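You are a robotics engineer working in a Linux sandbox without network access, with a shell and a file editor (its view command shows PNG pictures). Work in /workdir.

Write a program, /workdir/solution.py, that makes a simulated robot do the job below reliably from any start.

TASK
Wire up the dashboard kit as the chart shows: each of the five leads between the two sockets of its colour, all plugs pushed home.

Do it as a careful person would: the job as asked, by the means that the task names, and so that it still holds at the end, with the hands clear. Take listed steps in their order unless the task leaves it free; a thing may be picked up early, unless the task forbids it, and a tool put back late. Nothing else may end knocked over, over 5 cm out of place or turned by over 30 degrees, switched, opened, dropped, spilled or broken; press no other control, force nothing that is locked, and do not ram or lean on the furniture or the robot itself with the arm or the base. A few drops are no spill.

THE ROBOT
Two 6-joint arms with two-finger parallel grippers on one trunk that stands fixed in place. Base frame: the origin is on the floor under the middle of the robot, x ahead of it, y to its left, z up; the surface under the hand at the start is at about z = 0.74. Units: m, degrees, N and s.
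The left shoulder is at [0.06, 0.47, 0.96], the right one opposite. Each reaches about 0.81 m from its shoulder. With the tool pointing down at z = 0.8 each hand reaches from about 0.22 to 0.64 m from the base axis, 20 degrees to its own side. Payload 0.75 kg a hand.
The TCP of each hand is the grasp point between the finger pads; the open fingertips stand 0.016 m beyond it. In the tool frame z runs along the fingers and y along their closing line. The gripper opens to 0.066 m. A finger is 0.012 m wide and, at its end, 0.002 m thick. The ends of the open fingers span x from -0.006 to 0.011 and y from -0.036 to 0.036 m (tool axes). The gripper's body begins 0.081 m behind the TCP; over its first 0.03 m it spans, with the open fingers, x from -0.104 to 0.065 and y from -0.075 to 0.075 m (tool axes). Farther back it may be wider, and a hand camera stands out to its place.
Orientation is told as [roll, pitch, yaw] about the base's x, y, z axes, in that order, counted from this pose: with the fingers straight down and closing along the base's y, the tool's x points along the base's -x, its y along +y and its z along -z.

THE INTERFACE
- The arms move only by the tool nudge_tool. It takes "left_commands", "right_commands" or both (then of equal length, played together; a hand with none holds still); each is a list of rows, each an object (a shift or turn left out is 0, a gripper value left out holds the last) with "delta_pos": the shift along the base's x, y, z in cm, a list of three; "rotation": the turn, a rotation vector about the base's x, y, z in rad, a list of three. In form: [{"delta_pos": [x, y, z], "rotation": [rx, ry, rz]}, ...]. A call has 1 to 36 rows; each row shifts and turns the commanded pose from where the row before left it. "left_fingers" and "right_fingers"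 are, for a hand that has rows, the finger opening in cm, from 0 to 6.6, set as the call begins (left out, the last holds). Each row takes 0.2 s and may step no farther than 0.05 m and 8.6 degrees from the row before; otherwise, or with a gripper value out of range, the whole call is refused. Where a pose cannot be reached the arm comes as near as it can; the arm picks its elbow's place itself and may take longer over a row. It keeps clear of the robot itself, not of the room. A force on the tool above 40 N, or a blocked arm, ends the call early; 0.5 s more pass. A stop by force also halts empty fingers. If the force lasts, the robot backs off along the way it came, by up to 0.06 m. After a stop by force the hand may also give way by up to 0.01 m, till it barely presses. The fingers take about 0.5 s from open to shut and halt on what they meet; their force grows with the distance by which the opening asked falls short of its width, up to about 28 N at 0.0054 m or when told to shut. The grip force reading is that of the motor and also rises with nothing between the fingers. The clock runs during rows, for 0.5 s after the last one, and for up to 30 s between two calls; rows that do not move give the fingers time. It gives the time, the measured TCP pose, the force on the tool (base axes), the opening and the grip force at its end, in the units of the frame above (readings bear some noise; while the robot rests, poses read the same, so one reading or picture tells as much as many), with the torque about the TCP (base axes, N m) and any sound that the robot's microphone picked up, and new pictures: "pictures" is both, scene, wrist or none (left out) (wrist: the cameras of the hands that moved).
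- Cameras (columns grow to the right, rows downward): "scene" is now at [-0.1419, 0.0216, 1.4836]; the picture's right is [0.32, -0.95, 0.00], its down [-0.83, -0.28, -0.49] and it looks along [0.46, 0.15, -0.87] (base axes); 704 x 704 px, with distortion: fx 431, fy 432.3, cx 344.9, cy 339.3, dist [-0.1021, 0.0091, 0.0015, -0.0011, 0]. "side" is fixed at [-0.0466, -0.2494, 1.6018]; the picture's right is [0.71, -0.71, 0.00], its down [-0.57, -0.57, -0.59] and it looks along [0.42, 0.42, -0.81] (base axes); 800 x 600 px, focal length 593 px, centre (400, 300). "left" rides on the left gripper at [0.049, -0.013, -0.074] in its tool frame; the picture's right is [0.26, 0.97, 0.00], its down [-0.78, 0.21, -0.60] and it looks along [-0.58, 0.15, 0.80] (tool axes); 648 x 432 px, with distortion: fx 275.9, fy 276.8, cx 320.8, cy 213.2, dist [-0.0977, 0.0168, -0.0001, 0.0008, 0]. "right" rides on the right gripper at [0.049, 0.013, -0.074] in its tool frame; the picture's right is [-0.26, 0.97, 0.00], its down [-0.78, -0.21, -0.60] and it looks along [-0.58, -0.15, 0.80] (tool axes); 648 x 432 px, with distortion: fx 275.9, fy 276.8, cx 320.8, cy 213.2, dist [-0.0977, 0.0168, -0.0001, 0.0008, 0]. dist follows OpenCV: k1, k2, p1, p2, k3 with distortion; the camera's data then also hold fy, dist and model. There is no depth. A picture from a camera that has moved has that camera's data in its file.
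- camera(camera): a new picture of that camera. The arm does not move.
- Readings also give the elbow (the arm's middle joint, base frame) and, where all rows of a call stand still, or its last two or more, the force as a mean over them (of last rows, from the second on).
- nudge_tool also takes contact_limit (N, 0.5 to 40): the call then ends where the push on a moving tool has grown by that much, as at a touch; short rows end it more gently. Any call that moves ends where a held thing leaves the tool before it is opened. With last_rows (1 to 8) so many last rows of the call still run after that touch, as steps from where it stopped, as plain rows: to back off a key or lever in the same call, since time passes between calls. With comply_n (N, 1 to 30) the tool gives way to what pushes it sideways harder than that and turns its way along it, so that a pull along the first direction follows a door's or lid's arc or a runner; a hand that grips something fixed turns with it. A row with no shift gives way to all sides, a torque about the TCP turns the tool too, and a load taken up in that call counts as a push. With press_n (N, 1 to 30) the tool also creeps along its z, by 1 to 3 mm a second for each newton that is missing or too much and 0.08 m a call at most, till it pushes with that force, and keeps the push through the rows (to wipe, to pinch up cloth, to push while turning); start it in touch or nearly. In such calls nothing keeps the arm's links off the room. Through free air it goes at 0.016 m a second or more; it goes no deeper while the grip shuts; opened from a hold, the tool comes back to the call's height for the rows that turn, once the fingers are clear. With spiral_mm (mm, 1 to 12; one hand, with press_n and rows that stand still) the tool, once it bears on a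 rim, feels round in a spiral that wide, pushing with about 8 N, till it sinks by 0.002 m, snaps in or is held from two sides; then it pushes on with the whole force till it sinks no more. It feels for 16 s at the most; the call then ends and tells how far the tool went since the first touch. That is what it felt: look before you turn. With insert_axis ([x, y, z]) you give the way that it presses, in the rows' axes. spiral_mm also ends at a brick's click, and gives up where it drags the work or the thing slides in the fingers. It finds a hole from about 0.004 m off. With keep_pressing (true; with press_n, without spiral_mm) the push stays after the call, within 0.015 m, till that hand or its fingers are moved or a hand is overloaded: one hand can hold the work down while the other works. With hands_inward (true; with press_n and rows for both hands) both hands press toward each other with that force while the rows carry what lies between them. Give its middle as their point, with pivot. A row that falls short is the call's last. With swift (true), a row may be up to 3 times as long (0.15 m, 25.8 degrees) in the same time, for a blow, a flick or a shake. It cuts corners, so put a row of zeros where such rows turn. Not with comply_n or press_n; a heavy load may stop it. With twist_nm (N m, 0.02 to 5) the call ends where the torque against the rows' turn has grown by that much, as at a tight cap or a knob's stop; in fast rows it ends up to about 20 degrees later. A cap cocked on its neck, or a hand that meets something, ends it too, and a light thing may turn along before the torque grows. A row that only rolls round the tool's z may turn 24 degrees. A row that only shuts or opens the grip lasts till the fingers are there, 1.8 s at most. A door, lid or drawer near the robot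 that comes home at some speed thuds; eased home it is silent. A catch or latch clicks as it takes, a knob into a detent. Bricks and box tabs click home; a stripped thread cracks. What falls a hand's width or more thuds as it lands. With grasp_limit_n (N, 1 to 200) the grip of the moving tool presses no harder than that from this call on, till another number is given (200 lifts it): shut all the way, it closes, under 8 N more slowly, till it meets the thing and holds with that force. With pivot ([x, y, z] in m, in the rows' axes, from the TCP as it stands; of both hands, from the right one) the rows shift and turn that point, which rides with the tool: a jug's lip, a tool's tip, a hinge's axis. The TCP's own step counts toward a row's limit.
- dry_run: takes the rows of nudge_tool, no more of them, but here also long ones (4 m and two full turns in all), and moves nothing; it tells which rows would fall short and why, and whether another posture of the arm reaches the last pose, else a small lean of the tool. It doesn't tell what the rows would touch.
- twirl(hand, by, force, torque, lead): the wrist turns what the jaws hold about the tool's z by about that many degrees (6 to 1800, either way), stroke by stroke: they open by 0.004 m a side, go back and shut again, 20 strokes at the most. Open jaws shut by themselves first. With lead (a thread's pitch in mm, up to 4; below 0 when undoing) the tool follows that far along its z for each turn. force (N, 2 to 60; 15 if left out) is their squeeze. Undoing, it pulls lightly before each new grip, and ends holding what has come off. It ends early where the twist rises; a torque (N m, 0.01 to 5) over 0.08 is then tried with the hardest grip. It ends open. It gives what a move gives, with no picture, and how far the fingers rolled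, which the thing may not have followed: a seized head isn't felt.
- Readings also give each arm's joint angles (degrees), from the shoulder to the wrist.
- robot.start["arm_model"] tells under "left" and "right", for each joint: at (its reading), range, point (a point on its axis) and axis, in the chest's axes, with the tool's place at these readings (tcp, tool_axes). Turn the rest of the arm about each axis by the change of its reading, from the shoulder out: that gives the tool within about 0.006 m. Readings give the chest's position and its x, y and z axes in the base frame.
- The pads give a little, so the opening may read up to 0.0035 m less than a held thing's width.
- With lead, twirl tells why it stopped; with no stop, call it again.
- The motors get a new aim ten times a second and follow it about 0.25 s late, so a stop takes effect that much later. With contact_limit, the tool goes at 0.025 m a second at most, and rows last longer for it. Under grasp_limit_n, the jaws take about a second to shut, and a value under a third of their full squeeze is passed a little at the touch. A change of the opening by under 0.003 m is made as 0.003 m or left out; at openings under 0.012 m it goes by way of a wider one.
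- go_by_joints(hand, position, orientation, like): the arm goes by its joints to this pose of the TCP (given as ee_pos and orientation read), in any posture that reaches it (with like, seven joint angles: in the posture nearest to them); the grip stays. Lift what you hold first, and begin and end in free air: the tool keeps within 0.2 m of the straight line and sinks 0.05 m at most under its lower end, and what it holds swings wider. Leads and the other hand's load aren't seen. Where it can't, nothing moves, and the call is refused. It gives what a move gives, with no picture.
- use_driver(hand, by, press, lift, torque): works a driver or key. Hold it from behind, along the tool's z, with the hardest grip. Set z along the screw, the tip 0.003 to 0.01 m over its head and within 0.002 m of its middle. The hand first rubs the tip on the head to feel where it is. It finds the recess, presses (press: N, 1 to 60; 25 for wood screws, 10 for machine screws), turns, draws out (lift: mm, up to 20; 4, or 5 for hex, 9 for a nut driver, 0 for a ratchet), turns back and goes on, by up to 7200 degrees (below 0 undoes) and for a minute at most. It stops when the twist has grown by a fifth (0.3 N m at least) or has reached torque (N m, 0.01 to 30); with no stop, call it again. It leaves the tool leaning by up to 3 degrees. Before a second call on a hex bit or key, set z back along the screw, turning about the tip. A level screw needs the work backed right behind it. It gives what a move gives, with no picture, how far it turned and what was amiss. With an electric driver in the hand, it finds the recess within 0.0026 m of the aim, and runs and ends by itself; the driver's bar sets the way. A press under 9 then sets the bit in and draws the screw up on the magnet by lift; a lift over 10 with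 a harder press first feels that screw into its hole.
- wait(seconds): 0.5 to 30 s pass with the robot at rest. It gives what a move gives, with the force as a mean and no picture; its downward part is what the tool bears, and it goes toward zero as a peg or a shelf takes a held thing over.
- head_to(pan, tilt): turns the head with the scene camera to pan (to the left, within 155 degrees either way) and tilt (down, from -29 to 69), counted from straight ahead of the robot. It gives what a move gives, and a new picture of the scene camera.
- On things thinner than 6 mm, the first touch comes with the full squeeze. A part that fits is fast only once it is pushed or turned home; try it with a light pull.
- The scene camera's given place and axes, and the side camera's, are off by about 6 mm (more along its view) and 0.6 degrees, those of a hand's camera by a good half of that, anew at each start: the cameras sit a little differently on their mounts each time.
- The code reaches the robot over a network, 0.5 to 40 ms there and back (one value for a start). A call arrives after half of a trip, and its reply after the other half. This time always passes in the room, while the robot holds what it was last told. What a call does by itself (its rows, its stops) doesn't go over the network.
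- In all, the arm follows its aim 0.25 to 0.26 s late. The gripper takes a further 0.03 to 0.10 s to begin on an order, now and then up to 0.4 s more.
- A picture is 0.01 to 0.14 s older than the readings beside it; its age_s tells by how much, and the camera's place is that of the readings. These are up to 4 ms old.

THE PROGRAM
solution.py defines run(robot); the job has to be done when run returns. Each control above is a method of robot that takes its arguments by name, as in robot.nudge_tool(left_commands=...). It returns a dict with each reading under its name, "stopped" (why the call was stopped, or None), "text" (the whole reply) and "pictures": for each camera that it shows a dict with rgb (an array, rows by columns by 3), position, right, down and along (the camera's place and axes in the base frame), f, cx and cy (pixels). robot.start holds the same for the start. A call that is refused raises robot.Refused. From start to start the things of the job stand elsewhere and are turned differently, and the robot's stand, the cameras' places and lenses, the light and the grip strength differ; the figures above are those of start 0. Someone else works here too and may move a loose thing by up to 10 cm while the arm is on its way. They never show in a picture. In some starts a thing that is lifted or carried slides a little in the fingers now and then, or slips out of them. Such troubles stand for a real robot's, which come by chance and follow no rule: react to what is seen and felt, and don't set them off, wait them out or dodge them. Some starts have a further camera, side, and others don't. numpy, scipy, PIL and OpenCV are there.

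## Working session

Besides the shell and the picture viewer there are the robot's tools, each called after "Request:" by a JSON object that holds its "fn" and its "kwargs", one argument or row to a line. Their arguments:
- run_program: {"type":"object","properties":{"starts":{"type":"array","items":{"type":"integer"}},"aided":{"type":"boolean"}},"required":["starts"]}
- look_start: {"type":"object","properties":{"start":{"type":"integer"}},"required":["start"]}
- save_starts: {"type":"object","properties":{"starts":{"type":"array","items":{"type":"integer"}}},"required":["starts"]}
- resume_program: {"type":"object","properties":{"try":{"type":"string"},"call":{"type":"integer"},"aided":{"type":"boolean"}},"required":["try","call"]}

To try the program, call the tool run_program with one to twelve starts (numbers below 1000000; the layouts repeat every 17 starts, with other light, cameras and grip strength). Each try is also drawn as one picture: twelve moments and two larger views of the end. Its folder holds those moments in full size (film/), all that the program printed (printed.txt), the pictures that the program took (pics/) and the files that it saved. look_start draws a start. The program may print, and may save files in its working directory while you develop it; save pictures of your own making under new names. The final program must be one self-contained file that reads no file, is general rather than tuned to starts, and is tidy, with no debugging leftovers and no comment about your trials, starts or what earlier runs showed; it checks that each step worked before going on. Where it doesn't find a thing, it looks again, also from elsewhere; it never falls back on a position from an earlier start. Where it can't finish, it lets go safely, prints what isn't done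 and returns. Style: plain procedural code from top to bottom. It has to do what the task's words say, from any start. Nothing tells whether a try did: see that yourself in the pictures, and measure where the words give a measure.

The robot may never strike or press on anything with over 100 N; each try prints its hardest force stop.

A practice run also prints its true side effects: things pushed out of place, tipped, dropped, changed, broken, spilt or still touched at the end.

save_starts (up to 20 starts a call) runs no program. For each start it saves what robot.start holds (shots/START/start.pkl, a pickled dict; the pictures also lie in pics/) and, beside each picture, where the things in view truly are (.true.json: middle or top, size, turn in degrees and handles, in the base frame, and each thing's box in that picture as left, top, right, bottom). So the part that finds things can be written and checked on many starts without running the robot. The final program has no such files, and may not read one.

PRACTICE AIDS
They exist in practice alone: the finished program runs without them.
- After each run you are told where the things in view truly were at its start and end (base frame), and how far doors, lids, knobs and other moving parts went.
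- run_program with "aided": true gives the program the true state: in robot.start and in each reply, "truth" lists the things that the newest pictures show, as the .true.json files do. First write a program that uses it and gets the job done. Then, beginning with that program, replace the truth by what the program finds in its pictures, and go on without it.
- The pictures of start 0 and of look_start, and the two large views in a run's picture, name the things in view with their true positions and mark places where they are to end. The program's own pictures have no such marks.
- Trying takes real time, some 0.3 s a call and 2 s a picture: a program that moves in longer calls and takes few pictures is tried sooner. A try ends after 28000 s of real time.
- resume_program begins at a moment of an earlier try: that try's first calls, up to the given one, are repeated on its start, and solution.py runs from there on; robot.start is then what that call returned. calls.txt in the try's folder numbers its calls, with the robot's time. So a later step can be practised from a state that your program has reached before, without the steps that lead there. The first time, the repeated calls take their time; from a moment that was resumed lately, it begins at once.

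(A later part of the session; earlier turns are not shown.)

```bash
cd /workdir && ls -la . src runs && cat build.py devhooks.py lib.py && cat src/0_head.py src/a_geom.py src/b_image.py
```

```text
.:
total 116
drwxr-xr-x  8 agent agent 4096 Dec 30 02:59 .
drwxr-xr-x 22 root  root  4096 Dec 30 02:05 ..
-rw-r--r--  1 agent agent  880 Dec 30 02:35 an1.py
-rw-r--r--  1 agent agent 2930 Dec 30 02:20 ba0.py
-rw-r--r--  1 agent agent 4906 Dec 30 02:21 ba1.py
-rw-r--r--  1 agent agent 3721 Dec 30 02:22 ba2.py
-rw-r--r--  1 agent agent  391 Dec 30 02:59 build.py
-rw-r--r--  1 agent agent 2839 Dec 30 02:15 dev.py
-rw-r--r--  1 agent agent 2171 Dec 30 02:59 devhooks.py
-rw-r--r--  1 agent agent 2239 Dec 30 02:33 exp_head.py
-rw-r--r--  1 agent agent 3538 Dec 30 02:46 fitfing.py
-rw-r--r--  1 agent agent 1431 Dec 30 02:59 lib.py
drwxr-xr-x  2 agent agent 4096 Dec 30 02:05 pics
drwxr-xr-x  9 agent agent 4096 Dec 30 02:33 runs
drwxr-xr-x 19 agent agent 4096 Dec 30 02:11 shots
-rw-r--r--  1 agent agent 3200 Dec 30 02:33 solution.py
drwxr-xr-x  2 agent agent 4096 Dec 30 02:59 src
drwxr-xr-x  3 agent agent 4096 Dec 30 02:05 start0
-rw-r--r--  1 agent agent  492 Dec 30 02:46 t1.py
-rw-r--r--  1 agent agent 1090 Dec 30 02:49 t2.py
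-rw-r--r--  1 agent agent 1095 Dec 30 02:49 t3.py
-rw-r--r--  1 agent agent 2236 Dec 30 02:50 t4.py
-rw-r--r--  1 agent agent  945 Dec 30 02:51 t5.py
-rw-r--r--  1 agent agent  974 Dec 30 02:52 t6.py
-rw-r--r--  1 agent agent 2983 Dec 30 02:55 t7.py
-rw-r--r--  1 agent agent  629 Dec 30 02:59 t8.py
drwxr-xr-x  2 agent agent 4096 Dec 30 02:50 tmp
-rw-r--r--  1 agent agent  739 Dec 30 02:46 viz.py

runs:
total 36
drwxr-xr-x 9 agent agent 4096 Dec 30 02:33 .
drwxr-xr-x 8 agent agent 4096 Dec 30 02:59 ..
drwxr-xr-x 4 agent agent 4096 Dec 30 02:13 002_start5
drwxr-xr-x 4 agent agent 4096 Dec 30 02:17 003_start0
drwxr-xr-x 4 agent agent 4096 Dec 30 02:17 003_start11
drwxr-xr-x 4 agent agent 4096 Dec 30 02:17 003_start5
drwxr-xr-x 4 agent agent 4096 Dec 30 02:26 004_start11
drwxr-xr-x 4 agent agent 4096 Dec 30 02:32 005_start11
drwxr-xr-x 4 agent agent 4096 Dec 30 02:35 006_start11

src:
total 64
drwxr-xr-x 2 agent agent 4096 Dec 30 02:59 .
drwxr-xr-x 8 agent agent 4096 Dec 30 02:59 ..
-rw-r--r-- 1 agent agent  137 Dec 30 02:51 0_head.py
-rw-r--r-- 1 agent agent 1421 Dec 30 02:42 a_geom.py
-rw-r--r-- 1 agent agent 6871 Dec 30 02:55 b_image.py
-rw-r--r-- 1 agent agent 5549 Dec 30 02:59 c_models.py
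-rw-r--r-- 1 agent agent 5388 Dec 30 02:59 d_arm.py
-rw-r--r-- 1 agent agent 5197 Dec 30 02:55 e_find.py
-rw-r--r-- 1 agent agent 5419 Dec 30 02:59 f_move.py
-rw-r--r-- 1 agent agent 4492 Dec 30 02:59 g_pick.py
import glob,re,sys
files=sorted(glob.glob('src/[0a-y]*.py'))+[sys.argv[2] if len(sys.argv)>2 else 'src/z_main.py']
s=''.join(open(f).read() for f in files)
if sys.argv[1]=='dev': s+='\n\n'+open('devhooks.py').read()
else: s=re.sub(r'^ *(note|show|keep)\(.*\n','',s,flags=re.M).rstrip()+'\n'
compile(s,'solution.py','exec');open('solution.py','w').write(s);print(len(s.splitlines()),'lines')
import pickle as _pk, json as _js
D6 = np.array([57.3, 57.3, 57.3, 1e3, 1e3, 1e3])
np.set_printoptions(precision=1, suppress=True, linewidth=220)
_S = dict(n=0, t=0, log=[], out=open("out.txt", "a"))
def note(*a):
    print("%3d" % _S['n'], *a, file=_S['out'], flush=True)
def show(pic, colour, T, tag=""):
    im = ((np.asarray(pic['rgb']) / 255.) ** .55 * 255).astype(np.uint8)
    c = project(pic, apply(T, [[-0.008, 0, 0]]))[0]; s = 2.0
    M = np.array([[s, 0, 160 - s * c[0]], [0, s, 190 - s * c[1]]])
    im = cv2.warpAffine(im, M, (320, 400), flags=cv2.INTER_CUBIC)
    def dots(uv, cols):
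        for p, k in zip(uv, cols):
            q = M[:, :2] @ p + M[:, 2]
            if abs(q).max() < 3000: cv2.circle(im, (int(q[0] * 16), int(q[1] * 16)), 10, tuple(int(v) for v in k), -1, cv2.LINE_AA, 4)
    _, _, X, m = fit_pose(pic, T, spread(.001, .001), plug_contour(pic, colour), (2,))
    if len(X): dots(project(pic, apply(T, X))[::2], [(255 * (1 - v), 255 * v, 0) for v in m[::2]])
    if 'kit' in pic:
        X = kit_contour(pic)(pic['kit'])[0]
        if len(X): dots(project(pic, apply(pic['kit'], X))[::2], [(0, 255, 255)] * len(X))
    cv2.putText(im, "%d %s" % (_S['n'], tag), (4, 14), 0, .5, (255, 255, 0), 1)
    cv2.imwrite("v%04d%s.jpg" % (_S['n'], tag), im[:, :, ::-1], [cv2.IMWRITE_JPEG_QUALITY, 90])
def keep(name, **kw):
    with open("keep.pkl", "ab") as f: _pk.dump((name, _S['n'], kw), f)
class _Spy:
    def __init__(self, robot):
        self.r = robot; self.start = robot.start; self.Refused = robot.Refused
    def __getattr__(self, name):
        def call(**kw):
            r = getattr(self.r, name)(**kw); _S['n'] += 1
            if r.get('stopped'): note('STOP', r['stopped'])
            for part in r['text'].replace('\n', ' | ').split(' | '):
                if any(w in part for w in ('sound', 'click', 'thud', 'reach', 'heard')): note('TEXT', part[:200])
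            keep('call', call=name, args=kw, reply={k: v for k, v in r.items() if k not in ('pictures', 'text')})
            if 'truth' in r and r['truth']: _S['truth'] = r['truth']
            return r
        return call
_run = run
def run(robot):
    _run(_Spy(robot))
import glob,pickle,json,sys,time,os
import dev,viz
exec(compile(''.join(open(f).read() for f in sorted(glob.glob('/workdir/src/[0a-y]*.py'))),'all','exec'))
np.set_printoptions(precision=2,suppress=True,linewidth=200)
D6=np.array([57.3,57.3,57.3,1e3,1e3,1e3])
def replies(run,h):
    L=pickle.load(open(run+'/log.pkl','rb'))
    L=[x[1] if isinstance(x,tuple) else x for x in L]
    fs=sorted(glob.glob(f'{run}/pics/*_{h}.png'));out=[];k=0
    for r in L:
        if h+'_ee_pos' not in r: continue
        f=None
        if h in r.get('pictures',{}): f=fs[k][:-4];k+=1
        out.append((r,f))
    return out
def getpic(p):
    pic=prepare(dev.load(p['file']));pic.update(p);hide_fingers(pic,p['mount'],p['gap']);return pic
def outl(pic):
    e=cv2.morphologyEx((pic['hidden']>.5).astype(np.uint8),cv2.MORPH_GRADIENT,np.ones((2,2)));return np.argwhere(e)[::3,::-1].astype(float)
def truth_plugs(d):
    d=d if isinstance(d,list) else d['things']
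    out=[]
    for t in d:
        if 'plug' in t['name']:
            c=t['name'].split()[0];R=euler(0,t.get('tilt',90)-90,t['yaw']+90);L=t['size'][2]
            out.append((c,frame(R,t['centre'])@frame(t=[L/2-PLUGS[c]['pin'],0,0])))
    return out
def note(*a): pass
def show(*a): pass
def keep(*a,**k): pass
def kept(run):
    out=[]
    with open(run+'/keep.pkl','rb') as f:
        while True:
            try: out.append(pickle.load(f))
            except EOFError: return out
import cv2
import numpy as np
from numpy.linalg import inv, norm
from scipy.spatial.transform import Rotation

MM = 0.001
TABLE = 0.74


# ---------------------------------------------------------------- geometry

def frame(R=np.eye(3), t=(0, 0, 0)):
    T = np.eye(4)
    T[:3, :3], T[:3, 3] = R, t
    return T


def apply(T, X):
    return np.asarray(X, float) @ T[:3, :3].T + T[:3, 3]


def skew(v):
    return np.array([[0, -v[2], v[1]], [v[2], 0, -v[0]], [-v[1], v[0], 0]])


def turn(rotvec):
    return Rotation.from_rotvec(rotvec).as_matrix()


def rotvec(R):
    return Rotation.from_matrix(R).as_rotvec()


def euler(roll, pitch, yaw):
    return Rotation.from_euler("xyz", [roll, pitch, yaw], degrees=True).as_matrix()


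def screw_factor(w):
    a, K = max(norm(w), 1e-4), skew(w)
    return np.eye(3) + (1 - np.cos(a)) / a ** 2 * K + (a - np.sin(a)) / a ** 3 * K @ K


def twist_to_frame(x):
    """A twist is (rotation vector, shift)."""
    return frame(turn(x[:3]), screw_factor(x[:3]) @ x[3:])


def frame_to_twist(T):
    w = rotvec(T[:3, :3])
    return np.r_[w, np.linalg.solve(screw_factor(w), T[:3, 3])]


def adjoint(T):
    R = T[:3, :3]
    return np.block([[R, np.zeros((3, 3))], [skew(T[:3, 3]) @ R, R]])


def spread(degrees, millimetres):
    """Covariance of a twist from its standard deviations."""
    return np.diag(np.r_[np.radians(degrees) * np.ones(3), MM * np.ones(3) * millimetres] ** 2)


def heading(T):
    return np.degrees(np.arctan2(T[1, 0], T[0, 0]))


def wrap(degrees):
    return (degrees + 180) % 360 - 180


# ---------------------------------------------------------------- pictures

def prepare(picture):
    """The picture with a smoothed copy and the camera's pose as the robot reads it."""
    axes = np.column_stack([picture["right"], picture["down"], picture["along"]])
    pose = frame(Rotation.from_matrix(axes).as_matrix(), picture["position"])
    smooth = cv2.GaussianBlur(np.asarray(picture["rgb"], np.float32), (0, 0), 0.7)
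    return dict(picture, pose=pose, image=smooth, hidden=np.zeros(smooth.shape[:2], np.float32))


def project(pic, X):
    """Pixels of points that are given in the camera's frame."""
    z = np.maximum(X[..., 2], 1e-3)
    x, y = X[..., 0] / z, X[..., 1] / z
    k1, k2, p1, p2, k3 = pic.get("dist", np.zeros(5))
    r = np.minimum(x * x + y * y, 3.0)
    s = 1 + r * (k1 + r * (k2 + r * k3))
    u = x * s + 2 * p1 * x * y + p2 * (r + 2 * x * x)
    v = y * s + 2 * p2 * x * y + p1 * (r + 2 * y * y)
    return np.stack([pic["f"] * u + pic["cx"], pic.get("fy", pic["f"]) * v + pic["cy"]], -1)


def sample(image, uv, outside=0.0):
    grid = np.clip(uv, -50, 2000).astype(np.float32).reshape(-1, uv.shape[-2], 2)
    values = cv2.remap(image, grid, None, cv2.INTER_LINEAR, borderValue=(outside,) * 3)
    return values.reshape(uv.shape[:-1] + image.shape[2:])


def visible(pic, uv):
    return sample(pic["hidden"], uv, outside=1.0) < 0.01


def paint_hull(pic, mask, X, margin):
    hull = cv2.convexHull(np.clip(project(pic, X), -2000, 2000).round().astype(np.int32))
    cv2.fillConvexPoly(mask, hull, 1.0)
    if margin:
        cv2.polylines(mask, [hull], True, 1.0, 2 * margin)


def outline(pic, parts, T, spacing=3.0):
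    """Points on the silhouette of convex parts at pose T in the camera's frame:
    their places in the parts' own frame, outward normals in the picture, and part numbers."""
    hulls, found = [], []
    for part in parts:
        uv = project(pic, apply(T, part)).astype(np.float32)
        order = cv2.convexHull(uv, returnPoints=False)[:, 0]
        hulls.append((part[order], uv[order]))
    for number, (corners, uv) in enumerate(hulls):
        sides = np.roll(uv, -1, 0) - uv
        lengths = norm(sides, axis=1) + 1e-9
        ends = np.cumsum(lengths)
        along = np.arange(0.01, ends[-1], max(spacing, ends[-1] / 300))
        k = np.minimum(np.searchsorted(ends, along), len(ends) - 1)
        share = ((ends[k] - along) / lengths[k])[:, None]
        X = corners[k] * share + np.roll(corners, -1, 0)[k] * (1 - share)
        normals = np.c_[sides[k, 1], -sides[k, 0]] / lengths[k, None]
        probe = project(pic, apply(T, X)) + 1.5 * normals
        keep = np.ones(len(X), bool)
        for other, (_, ring) in enumerate(hulls):
            if other != number:
                edge, arm = np.roll(ring, -1, 0) - ring, probe[:, None] - ring
                keep &= (edge[:, 0] * arm[..., 1] - edge[:, 1] * arm[..., 0]).min(1) < 0
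        found.append((X[keep], normals[keep], np.full(keep.sum(), number)))
    return [np.concatenate(column) for column in zip(*found)]


def edge_profiles(pic, uv, normals, reach, contrast):
    """Edge strength at offsets along each normal. contrast rates the colours inside and outside."""
    offsets = np.arange(-reach - 1.5, reach + 1.51, 0.5)
    places = uv[:, None] + offsets[:, None] * normals[:, None]
    colours = sample(pic["image"], places)
    free = visible(pic, places)
    strength = contrast(colours[:, :-4], colours[:, 4:])
    return offsets[2:-2], strength, free[:, :-4] & free[:, 4:]


def find_edges(pic, uv, normals, reach, contrast):
    """The best edge near each point: its pixel and a weight, 0 where there is none."""
    offsets, strength, free = edge_profiles(pic, uv, normals, reach, contrast)
    middle = strength[:, 1:-1]
    peak = (middle >= strength[:, :-2]) & (middle > strength[:, 2:]) & free[:, 1:-1]
    rating = peak * np.maximum(middle, 0) * np.exp(-0.5 * (offsets[1:-1] / reach) ** 2)
    k, rows = rating.argmax(1) + 1, np.arange(len(uv))
    a, b, c = strength[rows, k - 1], strength[rows, k], strength[rows, k + 1]
    shift = offsets[k] + 0.25 * np.clip((c - a) / np.maximum(2 * b - a - c, 1e-6), -1, 1)
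    return uv + shift[:, None] * normals, np.clip(b - 0.5, 0, 1) * (rating.max(1) > 0)


def fit_pose(pic, T0, covariance, contour, reaches, start=None):
    """Fit the pose of a model in the camera's frame to edges, given a guess T0 and its covariance.
    contour(T) gives model points, picture normals and the contrast to look for.
    Returns the pose, the information gained, and how well each visible model point was matched."""
    prior = inv(covariance)
    T = T0 if start is None else start
    gained, X, matched = np.zeros((6, 6)), np.zeros((0, 3)), np.zeros(0)
    steps = [twist_to_frame(1e-5 * e) for e in np.eye(6)]
    for reach in reaches:
        X, normals, contrast = contour(T)
        if len(X) == 0:
            return T, np.zeros((6, 6)), X, np.zeros(0)
        uv = project(pic, apply(T, X))
        edges, weight = find_edges(pic, uv, normals, reach, contrast)
        scale = max(0.5, reach / 4)
        for _ in range(3):
            now = project(pic, apply(T, X))
            miss = ((edges - now) * normals).sum(1)
            J = np.stack([((project(pic, apply(T @ s, X)) - now) * normals).sum(1) for s in steps], 1) / 1e-5
            matched = weight / (1 + (miss / scale) ** 2)
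            weighted = J.T * matched / (1.6 * scale) ** 2
            gained = weighted @ J
            x = frame_to_twist(inv(T0) @ T)
            T = T @ twist_to_frame(np.linalg.solve(gained + prior, weighted @ miss - prior @ x))
        seen = visible(pic, uv)
        X, matched = X[seen], matched[seen]
    return T, gained, X, matched


def search_pose(pic, T0, covariance, contour):
    """Look among poses drawn round T0 for the one whose outline lies best on edges."""
    random, root = np.random.default_rng(0), np.linalg.cholesky(covariance)
    X, normals, contrast = contour(T0)
    if len(X) < 8:
        return T0
    uv = project(pic, apply(T0, X))
    J = np.stack([project(pic, apply(T0 @ twist_to_frame(1e-3 * x), X)) - uv for x in root.T], 1) / 1e-3
    doubt = np.median(norm(J, axis=(1, 2)))
    pool = np.zeros((1, 6))
    for k in range(7):
        width, count = 0.6 ** k, 1500 if k == 0 else 400
        pool = np.r_[pool, pool[random.integers(len(pool), size=count)] + width * random.normal(size=(count, 6))]
        places, across = uv[:, None] + pool @ J, np.clip(0.4 * doubt * width, 1.3, 6) * normals[:, None]
        strength = contrast(sample(pic["image"], places - across), sample(pic["image"], places + across))
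        strength = np.where(visible(pic, places), np.tanh(np.maximum(strength, -0.5) / 2), 0.15)
        pool = pool[np.argsort(0.003 * width * (pool ** 2).sum(1) - strength.mean(0))[:25]]
    return T0 @ twist_to_frame(root @ pool[0])
```

```bash
cd /workdir && cat src/c_models.py src/d_arm.py
```

```text
# ---------------------------------------------------------------- shapes of the kit, the plugs and the fingers
# The kit's frame lies on the table under the computer's red socket: x into the sockets, y to the left, z up.

SOCKET_HEIGHT = 33.5 * MM
SOCKETS = [dict(colour=colour, y=y * MM, top=SOCKET_HEIGHT + top * MM) for colour, y, top in [
    ("yellow", 353, 35.1), ("yellow", 253, 30.1), ("blue", 193, 30.1), ("blue", 93, 35.1),
    ("pink", 46, 35.1), ("red", 0, 35.1), ("green", -47, 35.1), ("red", -137, 30.1),
    ("green", -232, 30.1), ("white", -292, 30.1), ("white", -397, 110.1)]]
TINTS = dict(yellow=(0.6, 0.4, -1), blue=(-1, 0, 1), red=(1, -0.6, -0.4), green=(-0.7, 1, -0.3),
             pink=(0.8, -0.4, 0.2), white=(0.25, 0.25, 0.25), dark=(-0.3, -0.3, -0.3))
HOLE_RADII = dict(yellow=2.1, green=2.1, pink=2.1, red=2.9, white=3.8)
FINGER = MM * np.array([[7, 2.3, 18.3], [8.2, 0, 16.2], [-1.75, -0.1, 16.1], [-30.7, 8, -62],
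                        [25, 6.5, -48], [18.9, 27.2, -40], [-9, 18, -62]])
FINGER_BASE = MM * np.array([[x, y, z] for x, z in [(19, -37), (24, -41), (26, -48.5), (23.5, -55), (19, -70), (-9, -70)]
                             for y in (7.5, 28.5)])
PAD = np.array([3.2, 0, 16.1]) * MM


def box(low, high):
    return np.unique([[x, y, z] for x in (low[0], high[0]) for y in (low[1], high[1])
                      for z in (low[2], high[2])], axis=0) * MM


def lathe(*rings):
    """A round convex part along x from (x, radius) pairs in mm."""
    angles = np.linspace(0, 2 * np.pi, 24, endpoint=False)
    return MM * np.array([[x, r * np.cos(a), r * np.sin(a)] for x, r in rings for a in angles])


def socket_marks(socket):
    """The coloured plate, the dark hole in it and the coloured stripe on top of the device."""
    colour, middle = socket["colour"], [0, socket["y"], SOCKET_HEIGHT]
    hole = box((-0.4, -7.3, -2.5), (-0.4, 7.3, 2.5)) if colour == "blue" else lathe((-0.4, HOLE_RADII[colour]))
    return [(box((0, -16.55, -11.4), (0, 16.55, 11.4)) + middle, colour), (hole + middle, "dark"),
            (box((2.3, -16.65, 0), (10.9, 16.65, 0)) + [0, socket["y"], socket["top"]], colour)]


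KIT_MARKS = [mark for socket in SOCKETS for mark in socket_marks(socket)]


def tint_contrast(tints):
    """Rates an edge by how much more of its tint there is inside than outside."""
    tints = np.asarray(tints, np.float32)[:, None]

    def contrast(inside, outside):
        level = (inside.max(-1) + outside.max(-1)).mean(1, keepdims=True) / 2
        return ((inside - outside) * tints).sum(-1) / (0.06 * level + 2.5)
    return contrast


def kit_contour(pic):
    def contour(T):
        found = [(np.zeros((0, 3)), np.zeros((0, 2)), np.zeros((0, 3)))]
        for part, tint in KIT_MARKS:
            corners = apply(T, part)
            if corners[:, 2].min() > 0.04 and np.abs(corners[:, :2] / corners[:, 2:]).max() < 1.6:
                X, normals, _ = outline(pic, [part], T)
                seen = visible(pic, project(pic, apply(T, X)))
                found.append((X[seen], normals[seen], np.tile(TINTS[tint], (seen.sum(), 1))))
        X, normals, tints = [np.concatenate(column) for column in zip(*found)]
        return X, normals, tint_contrast(tints)
    return contour


def both_fingers(part, gap):
    return [(part + [0, gap / 2, 0]) * [1, side, 1] for side in (1, -1)]


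def finger_contour(pic, gap):
    def darker(inside, outside):
        inside, outside = inside.max(-1), outside.max(-1)
        return 6 * np.log((outside + 15) / (inside + 15)) * (inside < 130)

    def contour(T):
        X, normals, _ = outline(pic, both_fingers(FINGER, gap), T)
        return X[X[:, 2] > -0.035], normals[X[:, 2] > -0.035], darker
    return contour


def hide(pic, parts, T):
    """A copy of the picture in which these convex parts, at pose T in the camera's frame, are left out."""
    hidden = pic["hidden"].copy()
    for part in parts:
        paint_hull(pic, hidden, apply(T, part), 2)
    return dict(pic, hidden=hidden)


def plug_shape(width, pin_length, pin_width, flat=False):
    """A plug's frame lies in the middle of its body's front face, with x along the pin."""
    r, p = width / 2 - 0.15, pin_width / 2
    if flat:
        body = np.concatenate([box((-27.8 + a, -r + b, -5.85 + c), (-0.2 - a, r - b, 5.85 - c))
                               for a, b, c in 1.0 - np.eye(3)])
        pin = np.r_[box((0, -p, -2.2), (pin_length - 1, p, 2.2)), box((0, 1 - p, -1.4), (pin_length, p - 1, 1.4))]
    else:
        body = lathe((0, r - 0.8), (-0.8, r), (-27.2, r), (-28, r - 0.8))
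        pin = lathe((0, p), (pin_length - 1, p), (pin_length, p - 0.8))
    return dict(parts=[body, lathe((-28, 4.0), (-38.3, 2.65)), pin, lathe((-38, 2.1), (-60, 2.1))], flat=flat,
                width=width * MM, radius=(6 if flat else width / 2) * MM, pin=pin_length * MM)


PLUGS = dict(yellow=plug_shape(12, 14, 3.5), green=plug_shape(12, 14, 3.5), red=plug_shape(12, 10, 5.5),
             white=plug_shape(14, 30, 6.35), blue=plug_shape(21, 9, 14, flat=True))


def plug_contour(pic, colour):
    """The outline of a plug's body and boot, which show its colour, and of its pin, which is dark and grey."""
    def contour(T):
        X, normals, numbers = outline(pic, PLUGS[colour]["parts"], T, 2.0)
        X, normals, pin = X[numbers < 3], normals[numbers < 3], numbers[numbers < 3, None] == 2
        grey = 0.7 * np.array(TINTS["dark"]) - 0.5 * np.array(TINTS[colour])
        return X, normals, tint_contrast(np.where(pin, grey, TINTS[colour]))
    return contour


# ---------------------------------------------------------------- where an arm really is

JOINTS = [0, 1, 3, 4, 5, 6]
TOOL_DOWN = np.diag([-1.0, 1.0, -1.0])
WANDER = spread(0.4, 2.0)


def new_arm(start, name):
    """The arm's errors are 18 numbers: a twist of the kit, joint offsets, and a tool twist that wanders."""
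    model = start["arm_model"][name]
    chest = frame(np.array(start["chest axes"]).T, start["chest position"])
    axes = np.array(model["axis"], float)[JOINTS] @ chest[:3, :3].T
    covariance = np.zeros((18, 18))
    covariance[:6, :6] = spread([0.15, 0.15, 1.0], [10, 10, 1.5])
    covariance[6:12, 6:12] = np.diag(np.radians([1, 1, 1, 2.5, 2.5, 2.5]) ** 2)
    covariance[12:, 12:] = WANDER
    arm = dict(name=name, axes=axes / norm(axes, axis=1)[:, None],
               points=apply(chest, np.array(model["point"])[JOINTS]),
               zero=np.radians(model["at"])[JOINTS], limits=np.radians(model["range"])[JOINTS],
               tool=chest @ frame(np.array(model["tool_axes"]).T, model["tcp"]),
               base=np.eye(4), errors=np.zeros(18), covariance=covariance, sag=np.zeros(6), sense=np.ones(6))
    arm["tool"][:3, :3] = Rotation.from_matrix(arm["tool"][:3, :3]).as_matrix()
    take_readings(arm, start)
    arm["command"] = arm["read"]
    return arm


def forward(arm, q):
    """The tool's pose at these joint angles, and the Jacobian (rotation, shift of the TCP)."""
    T, lines = np.eye(4), []
    for axis, point, angle in zip(arm["axes"], arm["points"], q - arm["zero"]):
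        lines.append((T[:3, :3] @ axis, apply(T, point)))
        K = skew(axis)
        R = np.eye(3) + np.sin(angle) * K + (1 - np.cos(angle)) * K @ K
        T = T @ frame(R, point - R @ point)
    T = T @ arm["tool"]
    return T, np.array([np.r_[axis, skew(axis) @ (T[:3, 3] - point)] for axis, point in lines]).T


def difference(A, B):
    """The turn and the shift that lead from pose A to pose B."""
    return np.r_[rotvec(B[:3, :3] @ A[:3, :3].T), B[:3, 3] - A[:3, 3]]


def solve_joints(arm, goal, q):
    """Joint angles near q for a pose as the robot reads it, and what is left of the way."""
    for _ in range(40):
        T, J = forward(arm, q)
        left = difference(T, goal)
        if norm(left) < 1e-5:
            break
        step = np.linalg.solve(J.T @ J + 1e-4 * np.eye(6), J.T @ left)
        q = q + step * min(1, 0.25 / np.abs(step).max())
    return q, norm(left)


def true_pose(arm, q=None, errors=None):
    """The tool's pose in the kit's frame at joint readings q."""
    q = arm["q"] if q is None else q
    x = arm["errors"] if errors is None else errors
    return twist_to_frame(x[:6]) @ arm["base"] @ forward(arm, q + x[6:12])[0] @ twist_to_frame(x[12:])


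def joints_for(arm, goal, q):
    """The joint readings at which the tool is at the goal in the kit's frame, and what is left of the way."""
    x = arm["errors"]
    goal = inv(twist_to_frame(x[:6]) @ arm["base"]) @ goal @ inv(twist_to_frame(x[12:]))
    q, left = solve_joints(arm, goal, q + x[6:12])
    return q - x[6:12], left


def take_readings(arm, reply):
    name = arm["name"]
    read = frame(euler(*reply[name + "_orientation"]) @ TOOL_DOWN, reply[name + "_ee_pos"])
    q = solve_joints(arm, read, np.radians(reply[name + "_joint angles"])[JOINTS])[0]
    if "q" in arm:
        way = difference(arm["read"], read)
        kept = np.exp(-(norm(way[:3]) / 1.5 + norm(way[3:]) / 0.4))
        fading = np.r_[np.ones(12), np.full(6, kept)]
        arm["errors"] = arm["errors"] * fading
        arm["covariance"] = arm["covariance"] * np.outer(fading, fading)
        arm["covariance"][12:, 12:] += (1 - kept ** 2) * WANDER
    arm.update(read=read, q=q, gap=reply[name + "_finger_gap"], force=np.array(reply[name + "_wrist_force"]))


def locate_camera(arm, pic):
    """Find the kit in a hand's picture, and learn the arm's errors from it. Tells whether it was found."""
    def kit_in_camera(errors):
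        return arm["mount"] @ inv(true_pose(arm, errors=errors))

    guess, contour = kit_in_camera(arm["errors"]), kit_contour(pic)
    H = np.stack([frame_to_twist(inv(guess) @ kit_in_camera(arm["errors"] + 1e-5 * e)) for e in np.eye(18)], 1) / 1e-5
    P = arm["covariance"]
    expected = H @ P @ H.T
    start = search_pose(pic, guess, 1.5 * expected, contour)
    T, gained, X, matched = fit_pose(pic, guess, expected, contour, (4, 2.5, 2), start)
    match = matched.sum() / (len(matched) + 20)
    if match > 0.33:
        gain = P @ H.T @ inv(expected)
        for _ in range(2):
            arm["errors"] = arm["errors"] + gain @ frame_to_twist(inv(kit_in_camera(arm["errors"])) @ T)
        arm["covariance"] = P - gain @ (expected - inv(inv(expected) + gained)) @ gain.T
    note('  kit %.2f' % match, difference(inv(guess) @ arm['mount'], true_pose(arm)) * D6)
    return match > 0.33


def find_mount(arm, pic):
    """Find the tool's pose in the hand camera's frame from the outlines of the fingers. Tells whether it was found."""
    guess, covariance = inv(pic["pose"]) @ arm["read"], spread(0.35, 3.5)
    contour = finger_contour(pic, arm["gap"])
    start = search_pose(pic, guess, covariance, contour)
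    arm["mount"], _, _, matched = fit_pose(pic, guess, covariance, contour, (4, 2.5, 2), start)
    note('  mount %.2f' % matched.mean(), frame_to_twist(inv(guess) @ arm["mount"]) * D6)
    return matched.mean() > 0.6
```

```bash
cd /workdir && cat src/e_find.py src/f_move.py src/g_pick.py
```

```text
# ---------------------------------------------------------------- finding the kit and the plugs

CELL = 2 * MM


def plan_view(pic, T, xs, ys, z):
    """The picture laid flat on the plane at height z of frame T (given in the camera's frame).
    Returns each cell's colour, as a ratio to what lies round it, and which cells are in view."""
    grid = np.stack(np.broadcast_arrays(xs[:, None], ys[None, :], z), -1)
    uv = project(pic, apply(T, grid))
    seen = visible(pic, uv) & (apply(T, grid)[..., 2] > 0.02)
    colours = sample(np.asarray(pic["rgb"], np.float32), uv)
    if seen.any():
        colours[~seen] = np.median(colours[seen], axis=0)
    around = cv2.medianBlur(colours.astype(np.uint8), 25).astype(np.float32)
    return (colours + 8) / (around + 8), seen


def likeness(ratio, colour):
    """How much each cell of a plan view shows this colour: about 1 on a plug's body."""
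    r, g, b = np.moveaxis(ratio, -1, 0)
    value = dict(yellow=np.minimum(g - b, 3 * (g - b) - 1.5 * (r - b)) / 0.6,
                 blue=np.minimum(b - r, 3 * (b - g)) / 0.5,
                 red=np.minimum(r - g, 2 * (r - g) - 1.2 * (r - b)) / 0.55,
                 green=np.minimum(g - r, 3 * (g - b)) / 0.4,
                 white=(ratio.min(-1) - 1) * (np.ptp(ratio, axis=-1) < 0.4) / 0.3)[colour]
    return np.clip(value, 0, 1.3).astype(np.float32)


def find_kit(pic):
    """The kit's pose in the base frame, from the row of stripes in the head's picture, or None."""
    xs, ys = np.arange(0.25, 0.85, CELL), np.arange(-0.7, 0.9, CELL)
    base = inv(pic["pose"])
    ratio, _ = plan_view(pic, base, xs, ys, TABLE + 0.066)
    maps = {colour: cv2.blur(likeness(ratio, colour), (15, 5)) for colour in ("yellow", "blue", "red", "green")}
    best, pose = 0, None
    for yaw in range(-30, 31):
        total = 0
        for socket in SOCKETS:
            if socket["colour"] in maps:
                row, column, _ = euler(0, 0, yaw) @ [0.0066, socket["y"], 0] / CELL
                shift = np.float32([[1, 0, -column], [0, 1, -row]])
                total = total + np.sqrt(cv2.warpAffine(maps[socket["colour"]], shift, (len(ys), len(xs))).clip(0))
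        i, j = np.unravel_index(total.argmax(), total.shape)
        if total[i, j] > best:
            best, pose = total[i, j], frame(euler(0, 0, yaw), [xs[i], ys[j], TABLE])
    if best < 2.5:
        return None
    covariance, contour = spread([0.6, 0.6, 1.5], [12, 6, 6]), kit_contour(pic)
    start = search_pose(pic, base @ pose, covariance, contour)
    T, _, _, matched = fit_pose(pic, base @ pose, covariance, contour, (3, 2, 1.5), start)
    pic["kit"], pic["kit_match"] = T, matched.sum() / (len(matched) + 20)
    found = pic["pose"] @ T
    return frame(euler(0, 0, heading(found)), [*found[:2, 3], TABLE]) if pic["kit_match"] > 0.3 else None


def plug_template(colour, yaw):
    """Weights round the middle of a plug's body: for the body, its boot and cord, and the bare table by it."""
    offsets = np.arange(-20, 21) * CELL / MM
    turned = np.stack(np.broadcast_arrays(offsets[:, None], offsets[None, :], 0), -1) @ euler(0, 0, yaw)
    x, y, r = turned[..., 0], np.abs(turned[..., 1]), PLUGS[colour]["width"] / 2 / MM
    zones = [(1.0, (np.abs(x) < 13) & (y < r - 0.5)),
             (0.3, (x < -15) & (x > -36) & (y < 2.2)),
             (-0.4, (np.abs(x) < 14) & (y > r + 3) & (y < r + 7)),
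             (-0.3, (x < -18) & (x > -34) & (y > 5.5) & (y < r + 4)),
             (-0.5, (x > 17) & (x < 30) & (y < r + 2) & (y > (4 if colour == "white" else -1)))]
    return sum(weight * zone / zone.sum() for weight, zone in zones).astype(np.float32)


def spot_plugs(pic, colour, low, high, count):
    """Likely poses of plugs on the table, in the kit's frame, within a box; the best first, with ratings."""
    xs, ys = [np.arange(a - 0.04, b + 0.04, CELL) for a, b in zip(low, high)]
    height = PLUGS[colour]["radius"]
    ratio, seen = plan_view(pic, pic["kit"], xs, ys, height)
    image = likeness(ratio, colour) * (seen & (xs[:, None] < -0.004))
    yaws = np.arange(-180, 180, 10)
    ratings = np.array([cv2.filter2D(image, -1, plug_template(colour, yaw)) for yaw in yaws])[:, 20:-20, 20:-20]
    xs, ys, found = xs[20:-20], ys[20:-20], []
    for _ in range(count):
        k, i, j = np.unravel_index(ratings.argmax(), ratings.shape)
        if ratings[k, i, j] < 0.25:
            break
        middle = frame(euler(0, 0, yaws[k]), [xs[i], ys[j], height])
        found.append((middle @ frame(t=[0.014, 0, 0]), float(ratings[k, i, j])))
        for behind in (-0.012, 0, 0.012, 0.024):
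            x, y, _ = apply(middle, [-behind, 0, 0])
            ratings[:, np.hypot(xs[:, None] - x, ys[None, :] - y) < 0.011] = 0
    return found


def fit_plug(pic, colour, guess, covariance, search=True):
    """Fit a plug's pose in the camera's frame. Returns it with its covariance and the share of its outline found."""
    contour = plug_contour(pic, colour)
    start = search_pose(pic, guess, covariance, contour) if search else guess
    T, gained, _, matched = fit_pose(pic, guess, covariance, contour, (4, 2.5, 2), start)
    return T, inv(inv(covariance) + gained), matched.sum() / (len(matched) + 8)


# ---------------------------------------------------------------- moving the arms

FRICTION_LAG = np.radians([0.3, 1.1, 0.45, 0.3, 0.35, 0.3])
JOINT_STIFFNESS = np.array([220, 250, 380, 70, 140, 30])


def between(A, B, share):
    way = difference(A, B) * share
    return frame(turn(way[:3]) @ A[:3, :3], A[:3, 3] + way[3:])


def shifted(T, x=0.0, y=0.0, z=0.0):
    return frame(t=(x, y, z)) @ T


def send(robot, arm, commands, step=0.03, fingers=None, rest=0, picture=False):
    """Lead the commanded pose through these poses in the base frame. Returns the last reply."""
    rows, name = [], arm["name"]
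    for pose in commands:
        way = difference(arm["command"], pose)
        count = int(max(1, np.ceil(norm(way[3:]) / step), np.ceil(norm(way[:3]) / min(0.12, 6 * step))))
        rows += [{"delta_pos": (100 * way[3:] / count).tolist(), "rotation": (way[:3] / count).tolist()}] * count
        arm["command"] = pose
    rows += [{"delta_pos": [0, 0, 0]}] * rest
    for first in range(0, len(rows), 36):
        call = {name + "_commands": rows[first:first + 36]}
        if fingers is not None:
            call[name + "_fingers"] = 100 * fingers
        if picture and first + 36 >= len(rows):
            call["pictures"] = "wrist"
        reply = robot.nudge_tool(**call)
        take_readings(arm, reply)
        if reply["stopped"]:
            arm["command"] = arm["read"]
            break
    return reply


def set_fingers(robot, arm, opening):
    send(robot, arm, [], fingers=opening, rest=3)


def command_for(arm, q, sense, force=None):
    """The command that brings the joints to q when they move in this sense, and there gives this force."""
    aim = q + arm["sag"] + FRICTION_LAG * sense
    if force is not None:
        aim = aim + forward(arm, q)[1][3:].T @ (arm["base"][:3, :3].T @ force) / JOINT_STIFFNESS
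    return forward(arm, aim)[0]


def learn_sag(arm, sliding):
    """After a move through free air: note what the sliding joints lack of their command beyond their friction."""
    lag = solve_joints(arm, arm["command"], arm["q"])[0] - arm["q"] - FRICTION_LAG * arm["sense"]
    arm["sag"] = np.where(sliding, np.clip(0.25 * arm["sag"] + 0.75 * lag, -0.04, 0.04), arm["sag"])


def go(robot, arm, goals, step=0.03, fingers=None):
    """Move the tool through poses in the kit's frame. Tells whether it ran to the end."""
    commands, last, q = [], true_pose(arm), arm["q"]
    for goal in goals:
        length = norm(difference(last, goal) * [0.2, 0.2, 0.2, 1, 1, 1])
        before = joints_for(arm, between(last, goal, 1 - 0.05 / length), q)[0] if length > 0.05 else q
        q, last = joints_for(arm, goal, before)[0], goal
        arm["sense"] = np.where(np.abs(q - before) > 0.001, np.sign(q - before), arm["sense"])
        commands.append(command_for(arm, q, arm["sense"]))
    reply = send(robot, arm, commands, step, fingers)
    if not reply["stopped"]:
        learn_sag(arm, (arm["q"] - before) * arm["sense"] > 0.004)
    note('  go', arm['name'], goal[:3, 3] * 1000, 'err', difference(goal, true_pose(arm)) * D6, arm['force'])
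    return not reply["stopped"]


def settle(robot, arm, goal, tolerance):
    """Move to a pose in the kit's frame, and mend what the joints' friction left. Tells whether it came near."""
    for _ in range(4):
        if norm(difference(goal, true_pose(arm)) * [0.03, 0.03, 0.03, 1, 1, 1]) < tolerance:
            break
        if not go(robot, arm, [goal], 0.015):
            return False
    return norm(difference(goal, true_pose(arm))[3:]) < tolerance + 0.004


def forward_sense(arm, q):
    """The sense in which each joint turns while the tool goes toward the sockets."""
    way = np.r_[0, 0, 0, arm["base"][0, :3]]
    return np.where(np.linalg.solve(forward(arm, q)[1], way) < 0, -1.0, 1.0)


def run_up(robot, arm, goal):
    """Back off and come to a pose from behind, so that every joint ends sliding in the sense of a forward push."""
    q = joints_for(arm, goal, arm["q"])[0]
    sense = arm["sense"] = forward_sense(arm, q)
    back = joints_for(arm, shifted(goal, x=-0.007), q)[0] - sense * np.radians(0.3)
    commands = [command_for(arm, back, -sense), command_for(arm, back, sense), command_for(arm, q, sense)]
    send(robot, arm, [commands[0]] + commands, 0.006)
    learn_sag(arm, True)
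    note('  run_up err', difference(goal, true_pose(arm)) * D6, np.degrees(arm['sag']))


def push(robot, arm, goal, force, step=0.003):
    """Go on toward the sockets to a pose, and there push with this force. Tells whether it ran to the end."""
    q = joints_for(arm, goal, arm["q"])[0]
    return not send(robot, arm, [command_for(arm, q, arm["sense"], [force, 0, 0])], step, rest=1)["stopped"]


def hand_picture(robot, arm):
    return prepare(robot.camera(camera=arm["name"])["pictures"][arm["name"]])


def without_fingers(arm, pic):
    return hide(pic, both_fingers(FINGER, arm["gap"]) + both_fingers(FINGER_BASE, arm["gap"]), arm["mount"])


def look(robot, arm):
    """Take a hand's picture and learn from it where the hand is. Returns the picture with the kit's pose in it."""
    pic = hand_picture(robot, arm)
    clear = without_fingers(arm, pic)
    if arm.get("held"):
        clear = hide(clear, PLUGS[arm["held"]["colour"]]["parts"], arm["mount"] @ arm["held"]["pose"])
    found = locate_camera(arm, clear)
    return dict(pic, kit=arm["mount"] @ inv(true_pose(arm)), kit_found=found)


# ---------------------------------------------------------------- picking a plug up and putting it down

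CARRY_HEIGHT = 0.062


def about_middle(degrees, millimetres):
    """Covariance of a plug's pose from standard deviations about the middle of its body."""
    move = adjoint(frame(t=[-0.014, 0, 0]))
    return move @ spread(degrees, millimetres) @ move.T


def grip_pose(colour, tilt):
    """The tool's pose in a plug's frame: fingertips at the table, and far enough back to clear the device."""
    t = np.radians(tilt)
    ahead = 0.005 * np.cos(t) + 0.041 * max(np.tan(np.radians(20.3) - t), 0)
    tip = [min(-0.014 + 0.006 * np.tan(t), -ahead - 0.004), 0, 0.005 * abs(np.sin(t)) - PLUGS[colour]["radius"] + 0.0007]
    return frame(euler(0, -tilt, 0) @ TOOL_DOWN, tip) @ frame(t=-PAD)


def lying(colour, T):
    """The pose nearest to T in which a plug lies flat on the table."""
    return frame(euler(0, 0, heading(T)), [*T[:2, 3], PLUGS[colour]["radius"]])


def see_on_table(arm, pic, colour, guess, degrees, millimetres):
    """A lying plug's pose in the kit's frame from a hand's picture, or None."""
    covariance = about_middle([0.5, 1, degrees], [millimetres, millimetres, 0.4])
    T, _, match = fit_plug(without_fingers(arm, pic), colour, pic["kit"] @ guess, covariance)
    note('  on table %.2f' % match, frame_to_twist(inv(pic["kit"] @ guess) @ T) * D6)
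    show(pic, colour, T)
    return lying(colour, inv(pic["kit"]) @ T) if match > 0.3 else None


def see_held(arm, pic, covariance):
    """Refit the pose of the held plug in the tool's frame. Tells whether it was found."""
    held = arm["held"]
    near_finger = both_fingers(FINGER, arm["gap"])[int(inv(arm["mount"])[1, 3] < 0)]
    T, held["covariance"], match = fit_plug(hide(pic, [near_finger], arm["mount"]), held["colour"],
                                            arm["mount"] @ held["pose"], covariance)
    note('  held %.2f' % match, frame_to_twist(inv(arm["mount"] @ held["pose"]) @ T) * D6)
    show(pic, held["colour"], T)
    if match > 0.2:
        held["pose"] = inv(arm["mount"]) @ T
    return match > 0.2


def still_held(arm):
    return -0.003 < arm["gap"] - PLUGS[arm["held"]["colour"]]["width"] < 0.0005


def travel(robot, arm, goal, fingers=None):
    """Rise, cross the table and come down to a pose in the kit's frame."""
    here = true_pose(arm)
    height = max(goal[2, 3], CARRY_HEIGHT + 0.01)
    way = [shifted(goal, z=height - goal[2, 3]), goal] if goal[2, 3] < height else [goal]
    if here[2, 3] < height - 0.01:
        way.insert(0, shifted(here, z=height - here[2, 3]))
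    return go(robot, arm, way, 0.02 if arm.get("held") else 0.035, fingers)


def pick(robot, arm, colour, pose, tilt):
    """Take the plug that lies near this pose and lift it. Tells whether it is held."""
    grip, opening = grip_pose(colour, tilt), PLUGS[colour]["width"] + 0.011
    travel(robot, arm, shifted(pose @ grip, z=0.055), opening)
    for height, degrees, millimetres in ((0.02, 8, 6), (0.0, 3, 2)):
        pose = see_on_table(arm, look(robot, arm), colour, pose, degrees, millimetres)
        if pose is None:
            return False
        if not settle(robot, arm, shifted(pose @ grip, z=max(height, 0.016)), 0.002 if height else 0.0015):
            return False
    settle(robot, arm, pose @ grip, 0.0012)
    pose = see_on_table(arm, look(robot, arm), colour, pose, 2, 1)
    if pose is None:
        return False
    set_fingers(robot, arm, 0)
    in_tool = inv(true_pose(arm)) @ pose
    side, along = np.array([0, np.sign(in_tool[1, 1]), 0]), in_tool[:3, 0] * [1, 0, 1] / norm(in_tool[[0, 2], 0])
    arm["held"] = dict(colour=colour, pose=frame(np.c_[along, side, np.cross(along, side)], in_tool[:3, 3] * [1, 0, 1]))
    note('  closed', arm['gap'], frame_to_twist(inv(arm['held']['pose']) @ inv(grip)) * D6)
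    if still_held(arm) and see_held(arm, hand_picture(robot, arm), about_middle([1, 1, 1.5], [1, 0.7, 0.4])):
        return True
    let_go(robot, arm)
    return False


def let_go(robot, arm):
    """Open the fingers and lift the hand."""
    set_fingers(robot, arm, min(arm["gap"] + 0.012, 0.066))
    arm["held"] = None
    go(robot, arm, [shifted(true_pose(arm), x=-0.005, z=0.05)], 0.015)


def put_down(robot, arm, pose):
    """Lay the held plug on the table at this pose."""
    tool = pose @ inv(arm["held"]["pose"])
    travel(robot, arm, shifted(tool, z=0.015))
    settle(robot, arm, shifted(tool, z=0.001), 0.002)
    let_go(robot, arm)
```

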